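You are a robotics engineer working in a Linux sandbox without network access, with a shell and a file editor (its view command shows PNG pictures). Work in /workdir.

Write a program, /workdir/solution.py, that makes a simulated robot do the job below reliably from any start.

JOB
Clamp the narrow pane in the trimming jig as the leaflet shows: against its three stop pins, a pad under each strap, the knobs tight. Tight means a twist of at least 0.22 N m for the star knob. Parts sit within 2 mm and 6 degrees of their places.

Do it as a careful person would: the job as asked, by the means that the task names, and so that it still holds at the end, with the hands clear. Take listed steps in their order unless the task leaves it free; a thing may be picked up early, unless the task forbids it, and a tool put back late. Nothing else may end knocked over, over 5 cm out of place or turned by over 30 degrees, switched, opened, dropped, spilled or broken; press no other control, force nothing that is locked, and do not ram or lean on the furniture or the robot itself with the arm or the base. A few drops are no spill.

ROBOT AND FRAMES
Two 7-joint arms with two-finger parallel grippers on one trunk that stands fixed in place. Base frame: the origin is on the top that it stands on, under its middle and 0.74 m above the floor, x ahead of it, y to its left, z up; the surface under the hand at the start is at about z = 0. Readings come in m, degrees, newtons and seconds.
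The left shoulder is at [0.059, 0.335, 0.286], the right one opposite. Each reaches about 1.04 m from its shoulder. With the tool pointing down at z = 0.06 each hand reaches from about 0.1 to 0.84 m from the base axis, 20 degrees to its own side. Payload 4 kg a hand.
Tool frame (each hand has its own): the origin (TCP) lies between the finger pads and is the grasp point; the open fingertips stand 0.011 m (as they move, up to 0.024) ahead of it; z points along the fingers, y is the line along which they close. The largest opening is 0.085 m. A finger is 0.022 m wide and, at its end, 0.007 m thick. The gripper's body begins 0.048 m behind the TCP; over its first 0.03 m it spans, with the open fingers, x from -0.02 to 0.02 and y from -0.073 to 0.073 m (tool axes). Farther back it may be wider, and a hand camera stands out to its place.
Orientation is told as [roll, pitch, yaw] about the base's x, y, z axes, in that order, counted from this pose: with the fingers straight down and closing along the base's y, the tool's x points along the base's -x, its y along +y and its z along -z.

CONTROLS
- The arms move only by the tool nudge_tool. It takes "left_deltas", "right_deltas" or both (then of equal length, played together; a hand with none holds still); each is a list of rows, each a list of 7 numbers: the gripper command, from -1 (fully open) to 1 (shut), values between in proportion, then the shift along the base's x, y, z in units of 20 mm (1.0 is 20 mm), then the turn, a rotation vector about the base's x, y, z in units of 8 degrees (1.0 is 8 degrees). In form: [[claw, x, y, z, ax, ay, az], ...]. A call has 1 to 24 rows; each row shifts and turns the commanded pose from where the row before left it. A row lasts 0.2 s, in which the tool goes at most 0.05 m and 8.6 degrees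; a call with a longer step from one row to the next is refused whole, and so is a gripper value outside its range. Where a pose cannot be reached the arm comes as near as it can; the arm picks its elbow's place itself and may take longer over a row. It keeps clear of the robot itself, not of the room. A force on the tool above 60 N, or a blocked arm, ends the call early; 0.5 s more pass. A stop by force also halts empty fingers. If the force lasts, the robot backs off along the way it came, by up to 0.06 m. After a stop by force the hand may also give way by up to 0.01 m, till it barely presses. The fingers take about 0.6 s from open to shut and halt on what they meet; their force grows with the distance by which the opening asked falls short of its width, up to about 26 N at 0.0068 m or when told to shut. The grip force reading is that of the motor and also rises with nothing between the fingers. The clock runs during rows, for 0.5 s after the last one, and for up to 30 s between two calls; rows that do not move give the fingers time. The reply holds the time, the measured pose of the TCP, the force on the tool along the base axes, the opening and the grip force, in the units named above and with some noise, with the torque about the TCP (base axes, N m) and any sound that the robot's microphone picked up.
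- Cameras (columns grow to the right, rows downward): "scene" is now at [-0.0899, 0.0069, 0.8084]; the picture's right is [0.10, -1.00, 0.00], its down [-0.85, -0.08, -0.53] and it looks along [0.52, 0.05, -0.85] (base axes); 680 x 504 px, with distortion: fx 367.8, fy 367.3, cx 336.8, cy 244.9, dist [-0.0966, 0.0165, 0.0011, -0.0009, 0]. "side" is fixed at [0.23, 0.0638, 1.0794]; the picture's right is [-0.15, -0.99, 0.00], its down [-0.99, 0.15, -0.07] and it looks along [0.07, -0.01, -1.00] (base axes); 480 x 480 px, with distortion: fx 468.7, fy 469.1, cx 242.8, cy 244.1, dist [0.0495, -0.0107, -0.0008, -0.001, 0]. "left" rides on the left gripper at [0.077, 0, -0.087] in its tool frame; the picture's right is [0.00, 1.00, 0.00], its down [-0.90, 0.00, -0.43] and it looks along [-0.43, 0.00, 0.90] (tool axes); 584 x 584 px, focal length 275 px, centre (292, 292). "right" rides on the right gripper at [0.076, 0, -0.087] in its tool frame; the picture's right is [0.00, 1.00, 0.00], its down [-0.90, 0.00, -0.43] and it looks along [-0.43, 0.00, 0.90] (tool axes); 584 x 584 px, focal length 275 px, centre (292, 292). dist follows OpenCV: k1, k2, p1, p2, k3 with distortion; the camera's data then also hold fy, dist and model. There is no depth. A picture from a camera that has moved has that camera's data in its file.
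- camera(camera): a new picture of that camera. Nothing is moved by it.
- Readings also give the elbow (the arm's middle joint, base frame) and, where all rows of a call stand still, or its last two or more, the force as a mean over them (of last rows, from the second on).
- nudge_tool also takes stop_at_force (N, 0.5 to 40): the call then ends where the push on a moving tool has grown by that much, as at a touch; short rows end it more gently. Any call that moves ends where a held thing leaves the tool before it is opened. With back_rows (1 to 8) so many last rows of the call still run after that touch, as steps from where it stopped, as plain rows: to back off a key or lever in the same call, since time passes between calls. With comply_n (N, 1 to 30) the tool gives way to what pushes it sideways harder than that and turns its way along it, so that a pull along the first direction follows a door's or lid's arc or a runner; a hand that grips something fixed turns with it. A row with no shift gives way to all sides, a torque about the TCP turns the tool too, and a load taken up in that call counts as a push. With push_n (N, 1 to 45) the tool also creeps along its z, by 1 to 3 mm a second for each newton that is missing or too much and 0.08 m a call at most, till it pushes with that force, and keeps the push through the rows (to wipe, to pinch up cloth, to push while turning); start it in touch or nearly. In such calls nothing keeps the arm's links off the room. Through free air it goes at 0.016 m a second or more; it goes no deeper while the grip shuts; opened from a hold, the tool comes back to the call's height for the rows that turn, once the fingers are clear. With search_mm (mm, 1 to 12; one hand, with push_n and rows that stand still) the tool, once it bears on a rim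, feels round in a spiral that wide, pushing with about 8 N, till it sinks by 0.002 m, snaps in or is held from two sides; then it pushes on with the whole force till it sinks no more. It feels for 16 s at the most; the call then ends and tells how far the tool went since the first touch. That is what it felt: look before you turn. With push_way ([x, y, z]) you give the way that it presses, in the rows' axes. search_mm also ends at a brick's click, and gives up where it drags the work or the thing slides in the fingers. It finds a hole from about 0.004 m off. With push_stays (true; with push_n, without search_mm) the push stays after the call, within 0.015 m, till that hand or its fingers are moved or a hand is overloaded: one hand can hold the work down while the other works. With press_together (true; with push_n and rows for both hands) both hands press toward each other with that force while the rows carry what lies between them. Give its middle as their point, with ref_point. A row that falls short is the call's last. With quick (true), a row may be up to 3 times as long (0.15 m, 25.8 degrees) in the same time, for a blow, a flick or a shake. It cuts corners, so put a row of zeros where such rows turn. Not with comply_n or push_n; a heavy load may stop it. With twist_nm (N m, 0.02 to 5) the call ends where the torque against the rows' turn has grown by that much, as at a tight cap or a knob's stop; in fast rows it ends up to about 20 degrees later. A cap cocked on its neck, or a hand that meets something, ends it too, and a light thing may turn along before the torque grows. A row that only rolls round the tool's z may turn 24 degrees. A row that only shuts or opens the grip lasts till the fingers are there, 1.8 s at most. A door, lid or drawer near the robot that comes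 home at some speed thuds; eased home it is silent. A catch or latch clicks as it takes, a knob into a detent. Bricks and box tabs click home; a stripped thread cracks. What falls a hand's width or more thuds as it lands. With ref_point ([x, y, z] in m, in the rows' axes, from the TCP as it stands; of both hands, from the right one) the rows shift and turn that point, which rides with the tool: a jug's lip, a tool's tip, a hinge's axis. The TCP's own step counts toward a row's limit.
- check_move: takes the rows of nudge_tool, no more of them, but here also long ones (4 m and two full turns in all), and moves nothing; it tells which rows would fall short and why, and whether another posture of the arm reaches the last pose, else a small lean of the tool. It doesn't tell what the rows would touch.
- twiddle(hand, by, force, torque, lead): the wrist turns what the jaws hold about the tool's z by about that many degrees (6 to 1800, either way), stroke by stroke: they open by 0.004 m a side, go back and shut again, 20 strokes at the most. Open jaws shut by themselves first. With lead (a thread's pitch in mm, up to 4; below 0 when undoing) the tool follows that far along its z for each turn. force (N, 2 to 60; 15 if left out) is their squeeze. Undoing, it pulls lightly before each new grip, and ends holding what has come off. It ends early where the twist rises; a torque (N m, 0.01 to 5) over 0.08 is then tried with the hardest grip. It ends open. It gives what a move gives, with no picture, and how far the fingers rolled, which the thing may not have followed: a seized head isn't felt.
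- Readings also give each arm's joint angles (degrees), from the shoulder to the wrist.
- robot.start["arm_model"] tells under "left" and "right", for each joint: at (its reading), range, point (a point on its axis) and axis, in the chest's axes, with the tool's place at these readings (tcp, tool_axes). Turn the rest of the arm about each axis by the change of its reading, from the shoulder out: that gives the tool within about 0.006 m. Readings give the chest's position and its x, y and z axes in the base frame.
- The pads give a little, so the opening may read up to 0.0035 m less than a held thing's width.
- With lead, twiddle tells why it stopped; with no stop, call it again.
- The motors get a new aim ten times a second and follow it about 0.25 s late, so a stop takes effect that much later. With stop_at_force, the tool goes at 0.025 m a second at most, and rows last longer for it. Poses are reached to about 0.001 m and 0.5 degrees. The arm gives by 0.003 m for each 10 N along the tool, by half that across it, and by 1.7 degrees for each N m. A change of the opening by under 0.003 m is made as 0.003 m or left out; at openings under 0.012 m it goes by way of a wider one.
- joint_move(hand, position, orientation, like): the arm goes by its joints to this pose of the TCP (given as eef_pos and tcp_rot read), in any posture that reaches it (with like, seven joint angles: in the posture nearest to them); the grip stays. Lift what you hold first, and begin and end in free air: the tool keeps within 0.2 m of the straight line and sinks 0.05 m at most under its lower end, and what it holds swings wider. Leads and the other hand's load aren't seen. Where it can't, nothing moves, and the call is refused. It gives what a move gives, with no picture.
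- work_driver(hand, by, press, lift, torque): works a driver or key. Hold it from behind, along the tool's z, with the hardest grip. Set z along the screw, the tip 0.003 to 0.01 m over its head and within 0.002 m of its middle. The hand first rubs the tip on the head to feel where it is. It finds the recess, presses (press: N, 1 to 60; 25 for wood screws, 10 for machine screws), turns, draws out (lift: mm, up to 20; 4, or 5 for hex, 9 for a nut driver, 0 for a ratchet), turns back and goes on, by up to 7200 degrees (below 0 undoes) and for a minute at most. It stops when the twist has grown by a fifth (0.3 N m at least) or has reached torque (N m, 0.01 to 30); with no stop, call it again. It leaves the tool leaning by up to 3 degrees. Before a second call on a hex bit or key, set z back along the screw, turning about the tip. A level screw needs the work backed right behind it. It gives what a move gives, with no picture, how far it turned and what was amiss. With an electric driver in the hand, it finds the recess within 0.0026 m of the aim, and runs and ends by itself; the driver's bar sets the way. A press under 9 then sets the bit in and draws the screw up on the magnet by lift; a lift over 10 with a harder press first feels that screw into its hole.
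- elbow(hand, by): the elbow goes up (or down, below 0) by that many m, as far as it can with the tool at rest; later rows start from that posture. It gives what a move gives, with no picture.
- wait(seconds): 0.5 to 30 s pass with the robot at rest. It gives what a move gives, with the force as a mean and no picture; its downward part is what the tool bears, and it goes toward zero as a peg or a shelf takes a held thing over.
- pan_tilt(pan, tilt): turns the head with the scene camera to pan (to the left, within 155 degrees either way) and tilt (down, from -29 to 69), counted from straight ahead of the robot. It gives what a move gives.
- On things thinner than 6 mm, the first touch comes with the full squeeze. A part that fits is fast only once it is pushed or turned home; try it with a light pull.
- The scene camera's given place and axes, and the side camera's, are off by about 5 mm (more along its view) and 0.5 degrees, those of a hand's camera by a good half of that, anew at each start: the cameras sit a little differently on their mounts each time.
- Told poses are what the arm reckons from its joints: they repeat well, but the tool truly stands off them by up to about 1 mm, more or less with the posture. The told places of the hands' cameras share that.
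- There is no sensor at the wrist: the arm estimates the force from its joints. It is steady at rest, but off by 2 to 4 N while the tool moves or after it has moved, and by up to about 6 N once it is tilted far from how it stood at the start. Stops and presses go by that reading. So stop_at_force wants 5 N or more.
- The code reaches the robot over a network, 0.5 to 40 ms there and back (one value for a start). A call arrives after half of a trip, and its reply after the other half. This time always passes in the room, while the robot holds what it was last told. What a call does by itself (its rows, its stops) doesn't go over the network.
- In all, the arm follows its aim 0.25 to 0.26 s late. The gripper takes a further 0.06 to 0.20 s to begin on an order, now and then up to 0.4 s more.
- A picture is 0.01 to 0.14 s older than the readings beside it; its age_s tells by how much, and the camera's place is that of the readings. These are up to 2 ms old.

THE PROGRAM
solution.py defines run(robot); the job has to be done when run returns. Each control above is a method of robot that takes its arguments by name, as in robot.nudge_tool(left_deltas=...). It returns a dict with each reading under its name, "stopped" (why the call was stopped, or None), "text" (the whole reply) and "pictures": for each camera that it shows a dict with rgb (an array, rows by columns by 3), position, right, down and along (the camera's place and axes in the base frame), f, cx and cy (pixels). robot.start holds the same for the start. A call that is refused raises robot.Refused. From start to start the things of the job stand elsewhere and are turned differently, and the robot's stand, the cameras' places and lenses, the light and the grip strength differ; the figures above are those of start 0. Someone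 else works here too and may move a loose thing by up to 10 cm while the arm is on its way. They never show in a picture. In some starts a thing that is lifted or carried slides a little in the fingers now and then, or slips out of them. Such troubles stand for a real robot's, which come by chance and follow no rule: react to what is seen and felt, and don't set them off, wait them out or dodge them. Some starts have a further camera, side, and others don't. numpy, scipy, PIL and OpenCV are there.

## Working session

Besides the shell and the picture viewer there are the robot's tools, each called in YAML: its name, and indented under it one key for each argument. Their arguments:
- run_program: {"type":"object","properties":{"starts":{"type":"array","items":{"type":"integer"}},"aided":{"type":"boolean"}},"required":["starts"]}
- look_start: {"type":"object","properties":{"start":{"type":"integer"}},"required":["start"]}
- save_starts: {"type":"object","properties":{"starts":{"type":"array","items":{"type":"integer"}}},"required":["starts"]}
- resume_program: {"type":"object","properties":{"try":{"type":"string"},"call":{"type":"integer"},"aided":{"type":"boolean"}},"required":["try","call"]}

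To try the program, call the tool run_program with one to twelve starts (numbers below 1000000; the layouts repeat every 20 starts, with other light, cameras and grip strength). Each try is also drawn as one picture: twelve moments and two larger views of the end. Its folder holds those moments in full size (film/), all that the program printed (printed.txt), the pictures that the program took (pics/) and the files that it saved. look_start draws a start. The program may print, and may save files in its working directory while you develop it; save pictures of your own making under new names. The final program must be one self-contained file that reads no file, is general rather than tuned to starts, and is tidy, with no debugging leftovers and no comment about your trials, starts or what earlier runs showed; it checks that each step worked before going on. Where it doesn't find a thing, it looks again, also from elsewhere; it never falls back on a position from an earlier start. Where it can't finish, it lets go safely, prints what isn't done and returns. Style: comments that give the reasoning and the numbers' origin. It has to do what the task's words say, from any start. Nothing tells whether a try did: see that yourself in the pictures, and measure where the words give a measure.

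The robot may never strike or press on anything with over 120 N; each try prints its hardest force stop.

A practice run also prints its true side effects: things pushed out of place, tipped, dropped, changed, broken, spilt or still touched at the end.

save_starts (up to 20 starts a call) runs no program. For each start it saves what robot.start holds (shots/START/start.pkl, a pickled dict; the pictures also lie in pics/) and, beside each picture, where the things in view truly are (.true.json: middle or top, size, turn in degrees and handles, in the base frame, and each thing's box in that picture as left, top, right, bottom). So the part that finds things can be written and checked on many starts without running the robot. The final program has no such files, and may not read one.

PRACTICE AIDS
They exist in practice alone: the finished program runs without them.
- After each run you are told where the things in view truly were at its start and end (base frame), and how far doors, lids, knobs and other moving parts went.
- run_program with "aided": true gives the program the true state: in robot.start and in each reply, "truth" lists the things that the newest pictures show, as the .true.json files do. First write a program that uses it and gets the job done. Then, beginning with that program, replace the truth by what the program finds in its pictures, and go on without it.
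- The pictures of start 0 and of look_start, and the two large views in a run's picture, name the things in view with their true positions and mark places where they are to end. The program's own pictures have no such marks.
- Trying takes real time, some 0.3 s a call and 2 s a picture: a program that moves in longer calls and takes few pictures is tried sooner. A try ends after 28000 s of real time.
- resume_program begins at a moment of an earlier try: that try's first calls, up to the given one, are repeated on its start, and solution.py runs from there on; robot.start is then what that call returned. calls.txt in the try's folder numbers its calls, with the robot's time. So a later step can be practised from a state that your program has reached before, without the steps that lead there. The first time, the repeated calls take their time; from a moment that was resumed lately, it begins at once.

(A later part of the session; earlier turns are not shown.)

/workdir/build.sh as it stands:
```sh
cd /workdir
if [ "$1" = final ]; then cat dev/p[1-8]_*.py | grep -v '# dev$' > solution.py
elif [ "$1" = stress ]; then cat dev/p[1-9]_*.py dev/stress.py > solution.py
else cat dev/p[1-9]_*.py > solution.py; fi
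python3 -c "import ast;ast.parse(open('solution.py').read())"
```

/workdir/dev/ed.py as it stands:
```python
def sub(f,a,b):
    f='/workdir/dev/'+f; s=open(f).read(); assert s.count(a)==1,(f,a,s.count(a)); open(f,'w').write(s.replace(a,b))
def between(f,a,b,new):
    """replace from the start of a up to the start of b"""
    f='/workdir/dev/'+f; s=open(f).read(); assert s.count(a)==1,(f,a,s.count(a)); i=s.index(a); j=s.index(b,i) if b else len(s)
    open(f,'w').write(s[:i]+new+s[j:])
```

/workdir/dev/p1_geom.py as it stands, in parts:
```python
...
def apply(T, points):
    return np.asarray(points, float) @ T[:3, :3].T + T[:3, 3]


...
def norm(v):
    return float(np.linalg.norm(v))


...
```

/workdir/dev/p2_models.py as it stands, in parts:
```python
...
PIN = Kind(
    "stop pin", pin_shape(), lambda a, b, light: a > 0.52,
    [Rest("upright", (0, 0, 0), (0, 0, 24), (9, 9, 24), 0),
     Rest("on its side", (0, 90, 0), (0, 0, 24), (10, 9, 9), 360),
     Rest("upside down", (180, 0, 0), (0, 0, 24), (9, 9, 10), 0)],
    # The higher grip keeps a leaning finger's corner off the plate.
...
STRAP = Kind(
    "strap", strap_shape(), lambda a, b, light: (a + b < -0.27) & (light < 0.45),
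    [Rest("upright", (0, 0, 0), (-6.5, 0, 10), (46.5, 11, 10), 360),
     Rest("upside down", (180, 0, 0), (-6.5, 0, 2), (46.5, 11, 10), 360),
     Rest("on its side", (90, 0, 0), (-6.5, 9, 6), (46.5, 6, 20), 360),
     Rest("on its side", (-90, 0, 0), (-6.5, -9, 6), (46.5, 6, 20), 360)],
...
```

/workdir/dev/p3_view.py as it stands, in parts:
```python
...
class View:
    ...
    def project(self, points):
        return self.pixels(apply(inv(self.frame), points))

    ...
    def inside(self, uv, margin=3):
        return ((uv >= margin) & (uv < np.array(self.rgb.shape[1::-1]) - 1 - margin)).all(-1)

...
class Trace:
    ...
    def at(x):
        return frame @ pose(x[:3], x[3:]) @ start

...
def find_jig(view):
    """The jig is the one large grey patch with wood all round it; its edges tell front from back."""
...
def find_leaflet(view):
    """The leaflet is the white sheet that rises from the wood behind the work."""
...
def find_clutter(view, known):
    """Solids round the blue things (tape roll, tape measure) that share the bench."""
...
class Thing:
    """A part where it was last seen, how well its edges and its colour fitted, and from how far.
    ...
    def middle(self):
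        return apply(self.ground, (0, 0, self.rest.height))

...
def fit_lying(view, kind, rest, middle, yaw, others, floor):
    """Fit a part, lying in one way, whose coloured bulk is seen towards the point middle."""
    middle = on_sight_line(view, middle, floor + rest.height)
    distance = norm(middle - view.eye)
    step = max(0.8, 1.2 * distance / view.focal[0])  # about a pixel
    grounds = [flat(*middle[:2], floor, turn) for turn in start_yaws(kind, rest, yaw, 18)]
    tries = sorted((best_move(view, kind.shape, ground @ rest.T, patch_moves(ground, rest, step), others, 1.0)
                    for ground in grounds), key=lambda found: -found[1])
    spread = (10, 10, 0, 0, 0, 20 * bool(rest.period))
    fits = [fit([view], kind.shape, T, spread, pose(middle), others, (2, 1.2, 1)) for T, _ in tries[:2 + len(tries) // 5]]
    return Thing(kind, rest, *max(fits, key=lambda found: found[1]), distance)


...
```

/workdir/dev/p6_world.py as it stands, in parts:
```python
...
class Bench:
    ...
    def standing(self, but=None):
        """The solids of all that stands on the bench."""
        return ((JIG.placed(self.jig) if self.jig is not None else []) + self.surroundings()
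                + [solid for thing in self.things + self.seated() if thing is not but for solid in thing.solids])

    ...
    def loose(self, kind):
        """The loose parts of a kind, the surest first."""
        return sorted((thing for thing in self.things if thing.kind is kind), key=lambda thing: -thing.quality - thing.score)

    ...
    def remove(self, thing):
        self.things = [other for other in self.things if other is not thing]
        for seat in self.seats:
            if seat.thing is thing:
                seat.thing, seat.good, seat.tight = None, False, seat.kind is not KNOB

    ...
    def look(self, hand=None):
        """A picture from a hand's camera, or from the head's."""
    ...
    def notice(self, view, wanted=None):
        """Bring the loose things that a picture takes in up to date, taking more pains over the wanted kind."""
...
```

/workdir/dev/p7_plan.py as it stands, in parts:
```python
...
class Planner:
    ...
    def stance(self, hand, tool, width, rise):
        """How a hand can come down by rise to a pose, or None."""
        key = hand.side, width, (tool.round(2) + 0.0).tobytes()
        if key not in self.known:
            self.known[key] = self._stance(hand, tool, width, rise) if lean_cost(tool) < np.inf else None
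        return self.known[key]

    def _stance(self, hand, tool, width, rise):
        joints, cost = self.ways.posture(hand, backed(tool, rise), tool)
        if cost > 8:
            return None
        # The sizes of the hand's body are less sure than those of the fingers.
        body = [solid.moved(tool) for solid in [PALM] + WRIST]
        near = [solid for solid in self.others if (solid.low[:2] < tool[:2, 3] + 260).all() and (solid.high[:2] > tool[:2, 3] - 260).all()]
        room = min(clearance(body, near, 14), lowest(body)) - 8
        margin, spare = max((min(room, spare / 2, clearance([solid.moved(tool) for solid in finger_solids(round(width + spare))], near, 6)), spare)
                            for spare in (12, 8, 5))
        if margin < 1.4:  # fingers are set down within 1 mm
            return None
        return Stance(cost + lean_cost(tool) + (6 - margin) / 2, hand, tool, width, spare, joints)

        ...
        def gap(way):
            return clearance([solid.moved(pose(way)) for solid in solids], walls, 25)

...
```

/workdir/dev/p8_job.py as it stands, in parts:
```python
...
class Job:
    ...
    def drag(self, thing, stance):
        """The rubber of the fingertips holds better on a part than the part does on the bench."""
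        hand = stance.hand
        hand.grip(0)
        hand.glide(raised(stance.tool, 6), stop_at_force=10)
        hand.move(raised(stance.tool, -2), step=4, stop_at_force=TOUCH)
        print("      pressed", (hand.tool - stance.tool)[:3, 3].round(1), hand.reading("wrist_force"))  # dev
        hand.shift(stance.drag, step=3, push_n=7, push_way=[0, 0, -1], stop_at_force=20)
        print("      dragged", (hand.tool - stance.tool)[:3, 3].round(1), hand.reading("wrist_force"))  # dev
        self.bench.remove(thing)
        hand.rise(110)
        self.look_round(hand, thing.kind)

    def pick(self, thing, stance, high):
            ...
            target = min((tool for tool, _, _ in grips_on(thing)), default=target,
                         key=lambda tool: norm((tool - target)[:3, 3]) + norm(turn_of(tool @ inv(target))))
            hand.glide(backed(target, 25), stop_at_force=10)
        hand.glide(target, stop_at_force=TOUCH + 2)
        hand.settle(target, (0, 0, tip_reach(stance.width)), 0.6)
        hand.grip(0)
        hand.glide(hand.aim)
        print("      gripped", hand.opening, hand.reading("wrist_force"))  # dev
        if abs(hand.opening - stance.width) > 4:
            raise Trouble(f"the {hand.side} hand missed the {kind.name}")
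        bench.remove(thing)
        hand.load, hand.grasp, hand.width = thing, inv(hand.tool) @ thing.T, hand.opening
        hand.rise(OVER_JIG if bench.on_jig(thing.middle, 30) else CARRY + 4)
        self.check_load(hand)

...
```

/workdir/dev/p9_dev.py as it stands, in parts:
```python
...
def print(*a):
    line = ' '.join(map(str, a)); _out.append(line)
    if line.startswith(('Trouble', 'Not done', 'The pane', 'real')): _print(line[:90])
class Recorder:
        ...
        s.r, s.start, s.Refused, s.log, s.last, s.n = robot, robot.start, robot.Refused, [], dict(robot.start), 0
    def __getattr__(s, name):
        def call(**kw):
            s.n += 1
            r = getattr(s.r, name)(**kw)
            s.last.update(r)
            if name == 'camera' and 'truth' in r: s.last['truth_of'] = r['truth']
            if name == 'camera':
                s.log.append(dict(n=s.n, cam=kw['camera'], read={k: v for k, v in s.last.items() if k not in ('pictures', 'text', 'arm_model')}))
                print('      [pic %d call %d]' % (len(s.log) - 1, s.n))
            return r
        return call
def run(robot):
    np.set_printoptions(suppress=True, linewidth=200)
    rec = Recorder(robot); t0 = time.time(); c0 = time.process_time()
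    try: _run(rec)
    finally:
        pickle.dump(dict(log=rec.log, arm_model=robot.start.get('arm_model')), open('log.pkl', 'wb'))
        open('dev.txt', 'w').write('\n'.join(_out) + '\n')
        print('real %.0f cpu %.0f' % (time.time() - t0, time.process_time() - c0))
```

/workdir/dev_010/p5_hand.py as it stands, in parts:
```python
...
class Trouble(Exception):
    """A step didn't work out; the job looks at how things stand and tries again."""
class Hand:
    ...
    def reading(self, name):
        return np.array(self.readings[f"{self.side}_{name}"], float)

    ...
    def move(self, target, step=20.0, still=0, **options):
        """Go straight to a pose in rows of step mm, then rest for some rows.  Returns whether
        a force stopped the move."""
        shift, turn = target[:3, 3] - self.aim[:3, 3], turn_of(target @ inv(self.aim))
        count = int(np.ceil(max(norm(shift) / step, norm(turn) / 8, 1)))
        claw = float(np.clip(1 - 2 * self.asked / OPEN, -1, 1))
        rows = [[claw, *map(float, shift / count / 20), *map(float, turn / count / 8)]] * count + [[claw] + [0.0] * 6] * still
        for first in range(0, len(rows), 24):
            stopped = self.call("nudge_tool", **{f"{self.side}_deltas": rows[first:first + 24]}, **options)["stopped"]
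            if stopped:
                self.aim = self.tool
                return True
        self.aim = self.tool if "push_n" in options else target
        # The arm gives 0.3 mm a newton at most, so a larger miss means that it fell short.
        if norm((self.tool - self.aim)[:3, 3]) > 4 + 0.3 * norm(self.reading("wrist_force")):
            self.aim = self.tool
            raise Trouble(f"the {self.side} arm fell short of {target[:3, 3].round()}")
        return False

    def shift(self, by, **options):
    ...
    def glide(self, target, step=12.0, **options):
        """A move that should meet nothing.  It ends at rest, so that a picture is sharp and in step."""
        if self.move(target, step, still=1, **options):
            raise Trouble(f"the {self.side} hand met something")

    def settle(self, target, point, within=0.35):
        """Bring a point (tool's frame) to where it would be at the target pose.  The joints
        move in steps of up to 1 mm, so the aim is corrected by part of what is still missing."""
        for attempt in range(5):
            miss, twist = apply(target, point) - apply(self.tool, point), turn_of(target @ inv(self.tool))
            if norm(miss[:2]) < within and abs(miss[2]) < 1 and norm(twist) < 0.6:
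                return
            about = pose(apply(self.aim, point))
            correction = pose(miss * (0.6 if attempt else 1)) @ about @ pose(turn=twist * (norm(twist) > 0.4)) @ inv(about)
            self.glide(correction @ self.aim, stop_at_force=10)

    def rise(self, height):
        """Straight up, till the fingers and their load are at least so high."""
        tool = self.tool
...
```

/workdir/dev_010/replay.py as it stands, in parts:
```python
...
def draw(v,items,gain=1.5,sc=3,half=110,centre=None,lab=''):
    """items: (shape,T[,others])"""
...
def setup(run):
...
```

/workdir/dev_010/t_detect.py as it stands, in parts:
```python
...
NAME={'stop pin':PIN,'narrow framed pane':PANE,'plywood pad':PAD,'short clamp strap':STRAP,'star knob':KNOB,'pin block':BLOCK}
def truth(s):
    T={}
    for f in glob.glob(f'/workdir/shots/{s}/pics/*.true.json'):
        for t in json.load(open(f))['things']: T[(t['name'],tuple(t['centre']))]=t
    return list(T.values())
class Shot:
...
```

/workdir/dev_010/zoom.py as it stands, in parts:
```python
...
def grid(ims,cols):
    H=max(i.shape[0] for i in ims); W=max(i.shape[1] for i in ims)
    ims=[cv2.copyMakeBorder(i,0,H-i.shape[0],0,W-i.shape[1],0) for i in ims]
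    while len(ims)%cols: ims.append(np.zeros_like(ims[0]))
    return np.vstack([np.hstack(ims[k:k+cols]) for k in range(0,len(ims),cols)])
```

```bash
cd /workdir && cat > /tmp/x.py <<'E'
import sys; sys.argv=['x','none']; __name__='x'; exec(open('/workdir/dev/t_fall.py').read())
ims=[]
for run,idx,name in (('012_start1004',(72,73),'pad'),('012_start1003',(36,37),'pad'),('012_start1019',(15,16),'stop pin')):
    L,job,b=setup(run)
    for i in idx:
        l=L['log'][i]; v=at(b,i)
        print(run,i,[(t['centre'],t['tilt']) for t in l['read']['truth_of'] if name in t['name']])
        ims.append(draw(v,[],centre=(292,292),half=292,sc=0.8,lab='%s %d'%(run,i)))
cv2.imwrite('/workdir/pics/m.png',grid(ims[::2]+ims[1::2],3))
E
python3 /tmp/x.py; sed -n 379,392p runs/012_start1004/dev.txt | cut -c1-250
```

```text
012_start1004 72 [([0.355, 0.045, 0.034], 0), ([0.383, -0.143, 0.014], 90)]
012_start1004 73 [([0.355, 0.045, 0.034], 0), ([0.383, -0.143, 0.014], 90)]
012_start1003 36 [([0.203, -0.042, 0.006], 0), ([0.209, -0.186, 0.006], 0)]
012_start1003 37 [([0.182, 0.049, 0.006], 0), ([0.209, -0.186, 0.006], 0)]
012_start1019 15 [([0.355, -0.166, 0.023], 0), ([0.467, 0.045, 0.017], 0), ([0.469, -0.09, 0.017], 0)]
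012_start1019 16 [([0.355, -0.166, 0.023], 0), ([0.467, 0.045, 0.017], 0), ([0.535, -0.028, 0.009], 90)]
Trouble: the pad isn't where it seemed to be.
== right pad t=618
      [pic 74 call 352]
      things: star knob [ 380. -281.   18.] 0.64/0.91; strap [ 473. -202.   10.] 0.91/0.80; star knob [ 215. -216.   18.] 0.80/0.94; strap [ 339. -196.   10.] 0.98/0.87; pin block [405. 270.  19.] 0.85/0.90
      jig [0. 0. 0.] -0.15 0.0
      hop left [390. 223. 167.] 0 [-14.  20. -42. 117.  17.  49.  67.] off 1.0 626.3
      hop left [372. 111. 184.] 0 [  7.  22. -38. 109.  16.  54.  62.] off 1.0 627.9
      hop left [355.  -0. 200.] 0 [ 27.  27. -31.  96.  15.  61.  57.] off 1.0 629.5
      [pic 75 call 357]
      things: star knob [ 380. -281.   18.] 0.64/0.91; star knob [ 215. -216.   18.] 0.80/0.94; pin block [405. 270.  19.] 0.85/0.90; strap [ 473. -202.   10.] 0.93/0.91; strap [ 339. -196.   10.] 0.61/0.88
      hop left [339. 165. 234.] 0 [  5.   8. -29. 113.   5.  60.  54.] off 4.0 635.2
      hop left [322. 331. 268.] 0 [-47.  -5. -43. 118.  -4.  66.  50.] off 6.0 638.1
      hop left [306. 496. 302.] 0 [-117.   -3.  -80.  108.   -4.   73.   47.] off 11.0 641.6
      hop left [290. 662. 336.] 0 [-88.  16. -44.  87.  11.  82.  43.] off 3.0 643.9
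```

View /workdir/pics/m.png

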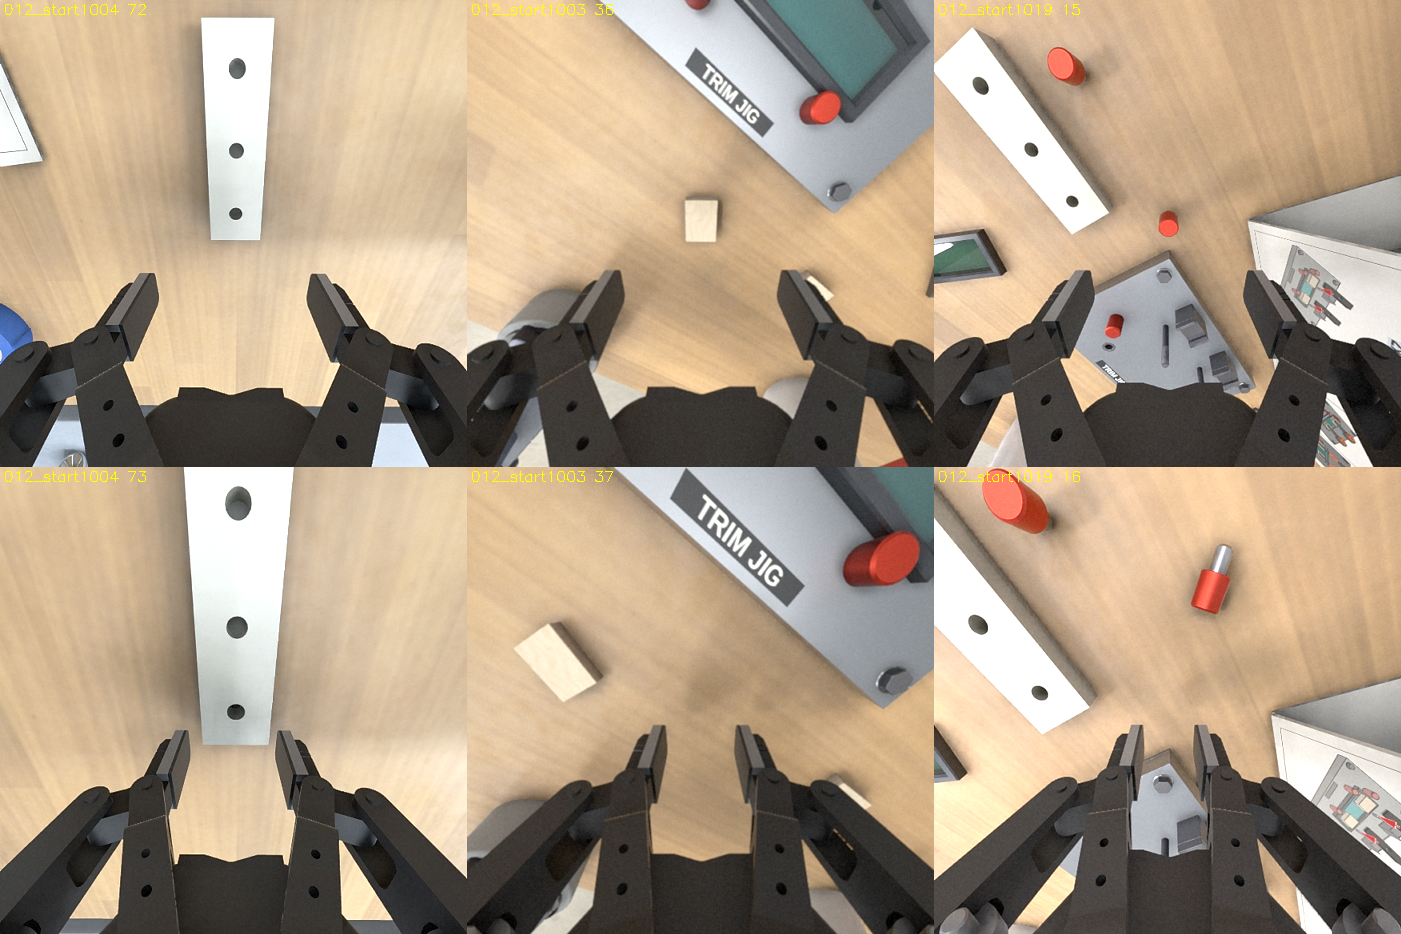

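```bash
cd /workdir && python3 - <<'E'
exec(open('/workdir/dev/ed.py').read())
sub('p3_view.py','''    return Thing(kind, rest, *max(fits, key=lambda found: found[1]), distance)
''','''    thing = Thing(kind, rest, *max(fits, key=lambda found: found[1]), distance)
    if any(solid.gap(thing.middle) < -5 for solid in others):
        thing.quality = 0.0  # it has only borrowed the edges of what it lies inside
    return thing
''')
sub('p5_hand.py','''        # The arm gives 0.3 mm a newton at most, so a larger miss means that it fell short.
        if norm((self.tool - self.aim)[:3, 3]) > 4 + 0.3 * norm(self.reading("wrist_force")):
            self.aim = self.tool
            raise Trouble(f"the {self.side} arm fell short of {target[:3, 3].round()}")
        return False
''','''        # The arm gives 0.3 mm a newton at most.  A push leaves its true aim a few mm deeper
        # than the tool; a larger miss means that it fell short.
        miss = norm((self.tool - self.aim)[:3, 3]) - 0.3 * norm(self.reading("wrist_force"))
        if miss > 3:
            self.aim = self.tool
        if miss > 9:
            raise Trouble(f"the {self.side} arm fell short of {target[:3, 3].round()}")
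        return False
''')
sub('p5_hand.py','''            self.glide(correction @ self.aim, stop_at_force=10)
''','''            self.glide(correction @ self.aim, stop_at_force=10)
        if norm(apply(target, point) - apply(self.tool, point)) > 3:
            raise Trouble(f"the {self.side} hand doesn't get to {target[:3, 3].round()}")
''')
sub('p7_plan.py','''        if margin < 1.4:  # fingers are set down within 1 mm
''','''        # Fingers are set down within 1 mm.  Once the part is in them, a plan isn't given up for a hair.
        if margin < (0.7 if hand.load else 1.4):
''')
sub('p8_job.py','''        if abs(hand.opening - stance.width) > 4:
            raise Trouble(f"the {hand.side} hand missed the {kind.name}")
        bench.remove(thing)
''','''        bench.remove(thing)
        if abs(hand.opening - stance.width) > 4:
            raise Trouble(f"the {hand.side} hand missed the {kind.name}")
''')
sub('p9_dev.py','''            s.last.update(r)
''','''            s.last.update(r)
            if name != 'camera': s.trail.append((s.n, name, {k: (np.round(np.sum(v, 0), 2).tolist() if k.endswith('deltas') else v) for k, v in kw.items()}, r['text'][:900]))
''')
sub('p9_dev.py','''    def __getattr__(s, name):''','''        s.trail = []
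    def __getattr__(s, name):''')
sub('p9_dev.py','''        open('dev.txt', 'w')''','''        open('trail.txt', 'w').write(''.join('## %d %s %s\\n%s\\n' % t for t in rec.trail))
        open('dev.txt', 'w')''')
E
sh build.sh; (time python3 dev/t_detect.py scene,left,right 0 1 2 3 4 5 6 7 8 9 > /tmp/d1.txt) 2>&1 | grep real & (python3 dev/t_detect.py scene,left,right 10 11 12 13 14 15 16 17 18 19 > /tmp/d2.txt); wait; cat /tmp/d1.txt /tmp/d2.txt | python3 -c "
import sys,re
for l in sys.stdin:
    w=l.split(); bad=[x for x in re.findall(r'FALSE:\S+|MISS:[a-z ]+?(?= MISS|$| \S+\()|\S+\)[A-Z][A-Z ]+',l.strip())]
    print(w[0],w[1],w[2],bad) if bad else None
"
```

```text
real	1m59.557s
1 right 1.4s ['FALSE:strap(417,-68|0.63,0.69)ON']
2 scene 5.5s ['FALSE:strap(767,-151|0.65,0.65)ON']
4 scene 5.2s ['pin(4,180|0.83,0.83)ON ITS SIDE ']
4 left 3.2s ['pin(4,177|0.89,0.81)ON ITS SIDE ']
4 right 3.0s ['pin(5,-2|0.88,0.87)ON ITS SIDE ']
6 scene 3.9s ['FALSE:pin(33,140|0.83,0.83)ON', 'MISS:stop pin']
7 scene 4.2s ['FALSE:strap(757,172|0.67,0.64)ON']
7 right 1.7s ['MISS:stop pin', 'FALSE:strap(292,-135|0.59,0.77)', 'FALSE:strap(148,45|0.58,0.75)']
8 scene 2.7s ['FALSE:strap(24,1|0.89,0.91)', 'FALSE:strap(20,0|0.89,0.90)', 'MISS:strap', 'MISS:strap']
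11 scene 4.2s ['FALSE:strap(680,-8|0.61,0.70)ON']
12 scene 4.5s ['FALSE:strap(710,121|0.64,0.67)ON']
14 scene 4.7s ['FALSE:block(23,0|0.77,0.87)', 'MISS:pin block', 'FALSE:pane(22,0|0.95,0.66)', 'MISS:pane', 'FALSE:pin(25,0|0.83,0.92)', 'FALSE:pin(25,0|0.72,0.93)', 'FALSE:pin(26,0|0.72,0.90)', 'MISS:stop pin', 'MISS:stop pin', 'MISS:stop pin', 'FALSE:strap(22,0|0.85,0.84)', 'FALSE:strap(23,-0|0.81,0.79)', 'MISS:strap', 'MISS:strap']
14 left 3.7s ['MISS:strap']
15 scene 4.0s ['FALSE:strap(695,41|0.64,0.67)ON', 'FALSE:strap(658,-144|0.65,0.65)ON']
16 scene 6.2s ['FALSE:strap(683,-153|0.64,0.68)ON', 'MISS:strap']
18 scene 3.9s ['FALSE:strap(774,-127|0.64,0.66)ON']
```

```bash
cd /workdir && cat dev/t_false.py; cat > /tmp/x.py <<'E'
import sys; __name__='x'; exec(open('/workdir/dev/t_detect.py').read())
ims=[]
for s,cam in ((1,'right'),(2,'scene'),(7,'scene'),(7,'right'),(11,'scene'),(15,'scene'),(6,'scene'),(16,'scene')):
    job=Job(Shot(s)); b=job.bench; Th=truth(s); v=b.look(); b.jig=find_jig(v); b.leaflet=find_leaflet(v)
    v=b.look({h.side:h for h in b.hands}.get(cam))
    with contextlib.redirect_stdout(io.StringIO()): b.notice(v)
    for f in b.things:
        d=min(norm(f.middle[:2]-1000*np.array(t['centre'][:2])) for t in Th if NAME.get(t['name']) is f.kind)
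        if d>30:
            print(s,cam,f.kind.name,f.rest.name,f.middle,f.score,f.quality)
            ims.append(draw(v,[(f.kind.shape,f.T)],half=60,sc=3,lab='%d %s'%(s,cam)))
cv2.imwrite('/workdir/pics/m.png',grid(ims,5))
E
python3 /tmp/x.py
```

```text
exec(open('/workdir/dev/t_detect.py').read().split("if __name__")[0])
ims=[]
for s,cam in [(0,'scene'),(0,'left'),(3,'scene'),(7,'left'),(8,'right'),(12,'left'),(14,'scene'),(14,'right'),(16,'left'),(16,'right'),(13,'scene')]:
    job=Job(Shot(s)); b=job.bench; Th=truth(s); v=b.look(); b.jig=find_jig(v); b.leaflet=find_leaflet(v); b.clutter=find_clutter(v,b.standing())
    v=b.look({h.side:h for h in b.hands}.get(cam))
    with contextlib.redirect_stdout(io.StringIO()): b.notice(v)
    for f in b.loose(STRAP):
        if min(norm(f.middle[:2]-1000*np.array(t['centre'][:2])) for t in Th if t['name']=='short clamp strap')>40:
            print(s,cam,f.middle.round(),(f.middle-b.jig[:3,3]).round(),f.score,f.quality); ims.append(draw(v,[(STRAP.shape,f.T)],sc=2,half=70,lab=f'{s} {cam}'))
while len(ims)%5: ims.append(ims[0]*0)
cv2.imwrite('/tmp/f.png',np.vstack([np.hstack(ims[i:i+5]) for i in range(0,len(ims),5)]))
1 right strap on its side [ 692.99 -469.61   20.  ] 0.6296296504636605 0.6949530221015577
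2 scene strap on its side [744.06 448.64  20.  ] 0.654629651705424 0.6459186352713168
7 scene strap on its side [662.93 507.5   20.  ] 0.6712963183720906 0.6437289551704191
7 right strap upright [443.81  83.43  10.  ] 0.5935185492038727 0.7664641864854981
7 right strap upright [443.52 -64.94  10.  ] 0.5805555681387583 0.7464517529897987
11 scene strap on its side [716.69 425.27  20.  ] 0.6050925771395366 0.6967966687980142
15 scene strap on its side [745.78 346.67  20.  ] 0.6467592438062032 0.6546890163762521
15 scene strap on its side [669.44 416.72  20.  ] 0.642129651705424 0.6700115878001442
16 scene strap on its side [726.81 439.61  20.  ] 0.642129651705424 0.6776621974871279
```

View /workdir/pics/m.png

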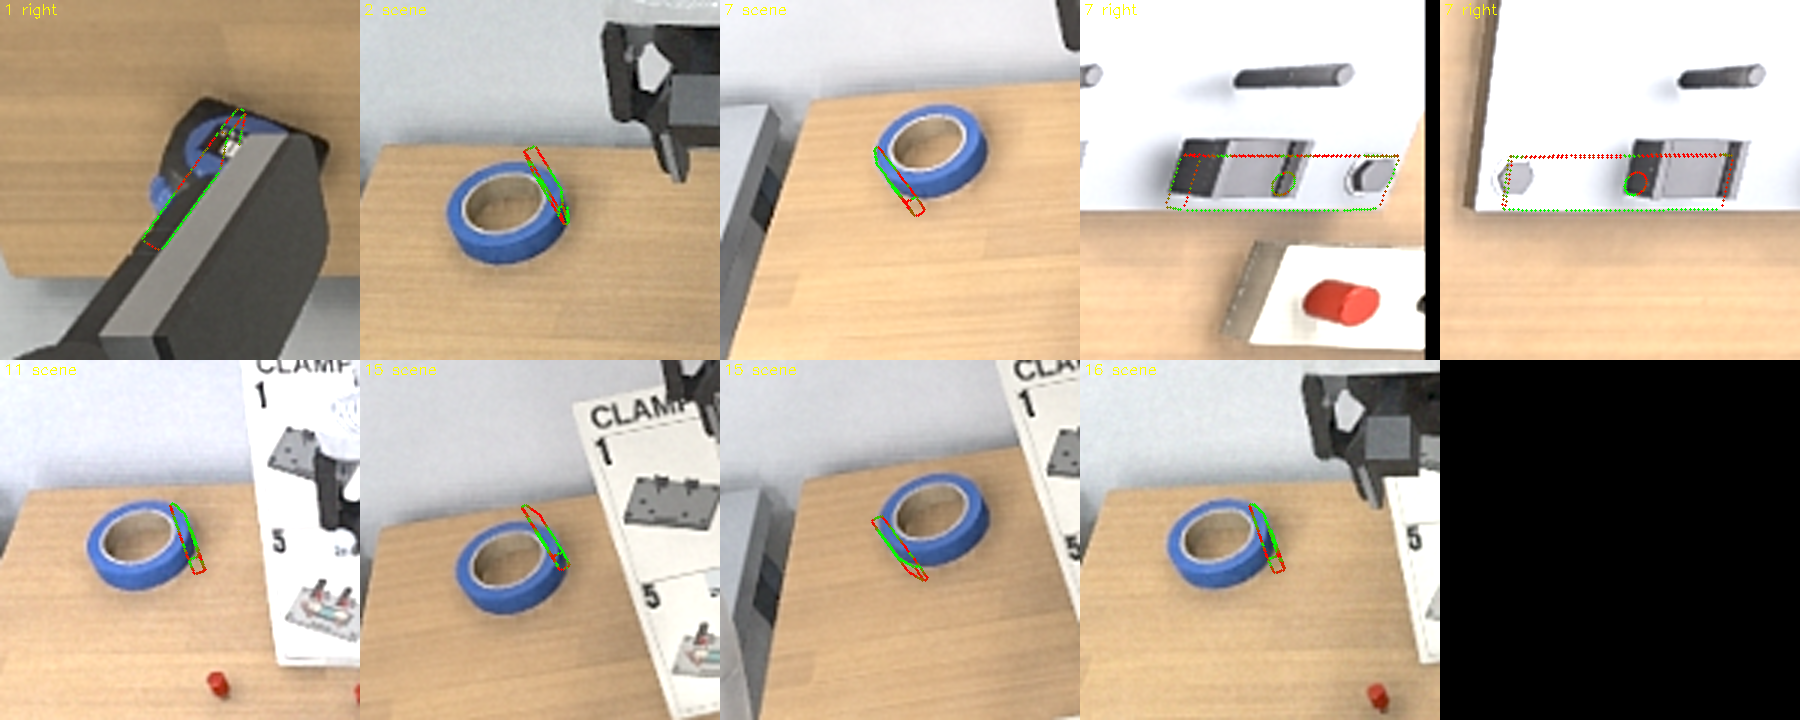

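```bash
cd /workdir && cat > /tmp/x.py <<'E'
import sys; __name__='x'; exec(open('/workdir/dev/t_detect.py').read())
ims=[]
for s,cam,kind in ((6,'scene',PIN),(16,'scene',STRAP),(14,'left',STRAP),(7,'right',PIN)):
    job=Job(Shot(s)); b=job.bench; Th=truth(s); v=b.look(); b.jig=find_jig(v); b.leaflet=find_leaflet(v); b.clutter=find_clutter(v,b.standing())
    v=b.look({h.side:h for h in b.hands}.get(cam))
    b.notice(v)
    for t in Th:
        if NAME.get(t['name']) is kind:
            c=1000*np.array(t['centre']); print(s,c,t.get('tilt'))
            if v.inside(v.project(c)): ims.append(draw(v,[(f.kind.shape,f.T) for f in b.loose(kind)],centre=v.project(c),half=50,sc=3,lab='%d %s'%(s,cam)))
cv2.imwrite('/workdir/pics/m.png',grid(ims,5))
E
python3 /tmp/x.py
```

```text
      things: pin block [413. 382.  19.] 0.79/0.88; pane [276. 370.   7.] 0.86/0.58; stop pin ON ITS SIDE [512. 355.   9.] 0.83/0.83; stop pin [556. 282.  24.] 0.81/0.87; stop pin [584. 458.  24.] 0.77/0.90; star knob [ 262. -260.   18.] 1.00/0.79; star knob [ 118. -231.   18.] 1.00/0.74; pad [293. -64.  11.] 1.00/0.85; pad [200. -22.  11.] 1.00/0.80; strap [422. -59.  10.] 0.86/0.84; strap [ 341. -178.   10.] 0.85/0.87
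6 [574. 444.  17.] 0
6 [493. 337.  17.] 0
6 [548. 271.  17.] 0
      things: pin block [404. 278.  19.] 0.70/0.89; pane [197. 180.   7.] 0.95/0.65; stop pin [491. 278.  24.] 0.81/0.93; stop pin [332. 260.  24.] 0.72/0.94; stop pin [500.  58.  24.] 0.61/0.95; star knob [ 332. -241.   18.] 1.00/0.80; star knob [ 398. -406.   18.] 0.94/0.76; pad [ 231. -109.   11.] 1.00/0.82; pad [  66. -101.   11.] 0.95/0.86; strap [ 385. -187.   10.] 0.96/0.77
16 [ 387. -192.    6.] 0
16 [ 375. -142.    6.] 0
      things: pin block [408. 269.  19.] 0.91/0.86; pane [275. 234.   7.] 0.99/0.90; stop pin [489. 111.  24.] 0.89/0.98; stop pin [476. 273.  24.] 0.89/0.97; stop pin [520. 330.  24.] 0.89/0.93; pad [ 233. -154.   11.] 0.89/0.89; strap [ 454. -196.   10.] 0.89/0.91
14 [ 453. -189.    6.] 0
14 [ 419. -250.    6.] 0
      things: star knob [ 463. -444.   18.] 1.00/0.81; pad [ 292. -238.   11.] 0.95/0.93; strap [ 422. -327.   10.] 1.00/0.85; strap [ 401. -208.   10.] 0.96/0.84; strap [444.  83.  10.] 0.59/0.77; strap [444. -65.  10.] 0.58/0.75
7 [344. 385.  17.] 0
7 [361. 298.  17.] 0
7 [489. 114.  23.] 0
```

View /workdir/pics/m.png

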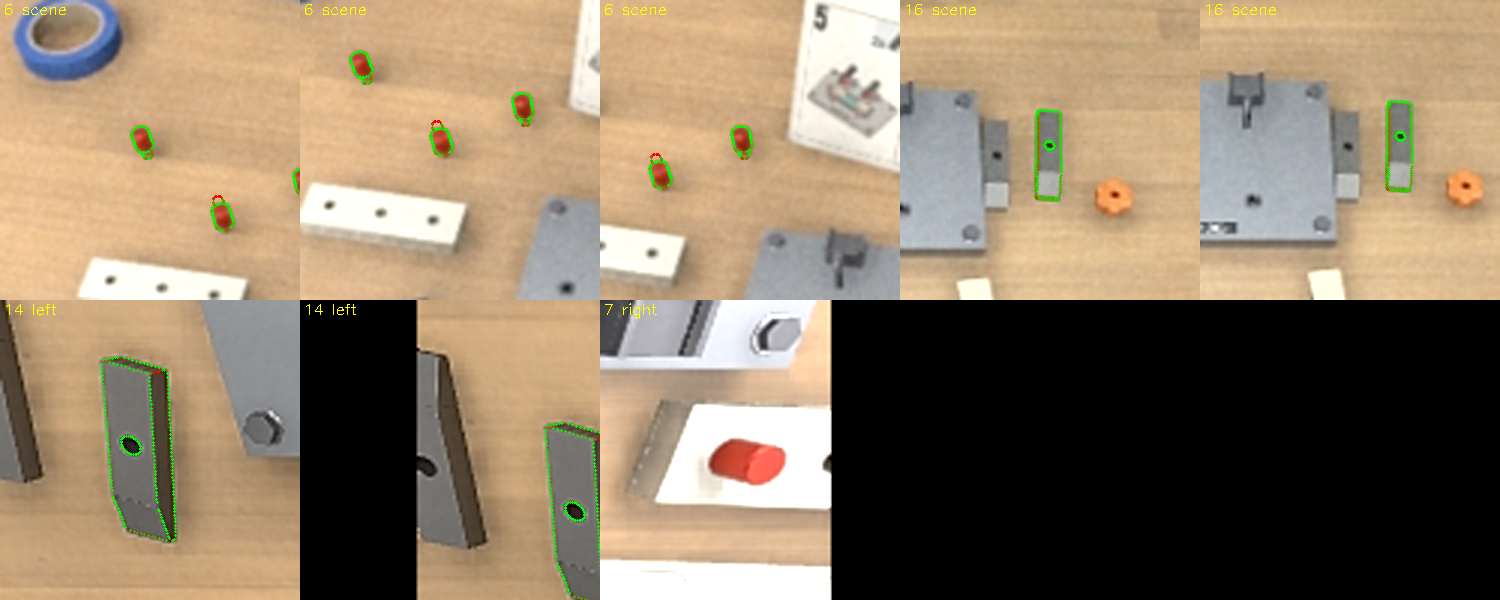

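```bash
cd /workdir && sh build.sh && python3 dev/t_plan.py 0 4 16 2>&1 | tail -30 | cut -c1-200
```

```text
0 [355. 100.] 6s 101 pin:L0/0(2,1) pin:L0/0(0,1) pin:L0/0(1,1) pane:R0/0(1,1) pad:R0/0(0,2) pad:L0/0(0,2) strap:L0/0(0,0) strap:L0/0(0,0) knob:L0/0(0,1) knob:L0/0(0,0)
4 [355.   0.] 5s 103 pin:L0/0(0,1) pin:L0/0(0,1) pin:L44/45(8,9) pane:R0/0(0,1) pad:R0/0(1,2) pad:L0/0(0,2) strap:L0/0(0,0) strap:L0/0(0,0) knob:L0/0(0,0) knob:L0/0(0,0)
16 [355.   0.] 11s 125 pin:R0/0(0,1) pin:L0/0(0,1) pin:L0/0(0,1) pane:R0/0(0,0) pad:L0/0(0,2) pad:L0/0(3,2) strap:L0/0(0,0) strap:L0/0(-14,1)>STAGE[ 452. -232.] strap:L0/0(0,1) knob:L0/0(0,0) knob:R0/
```

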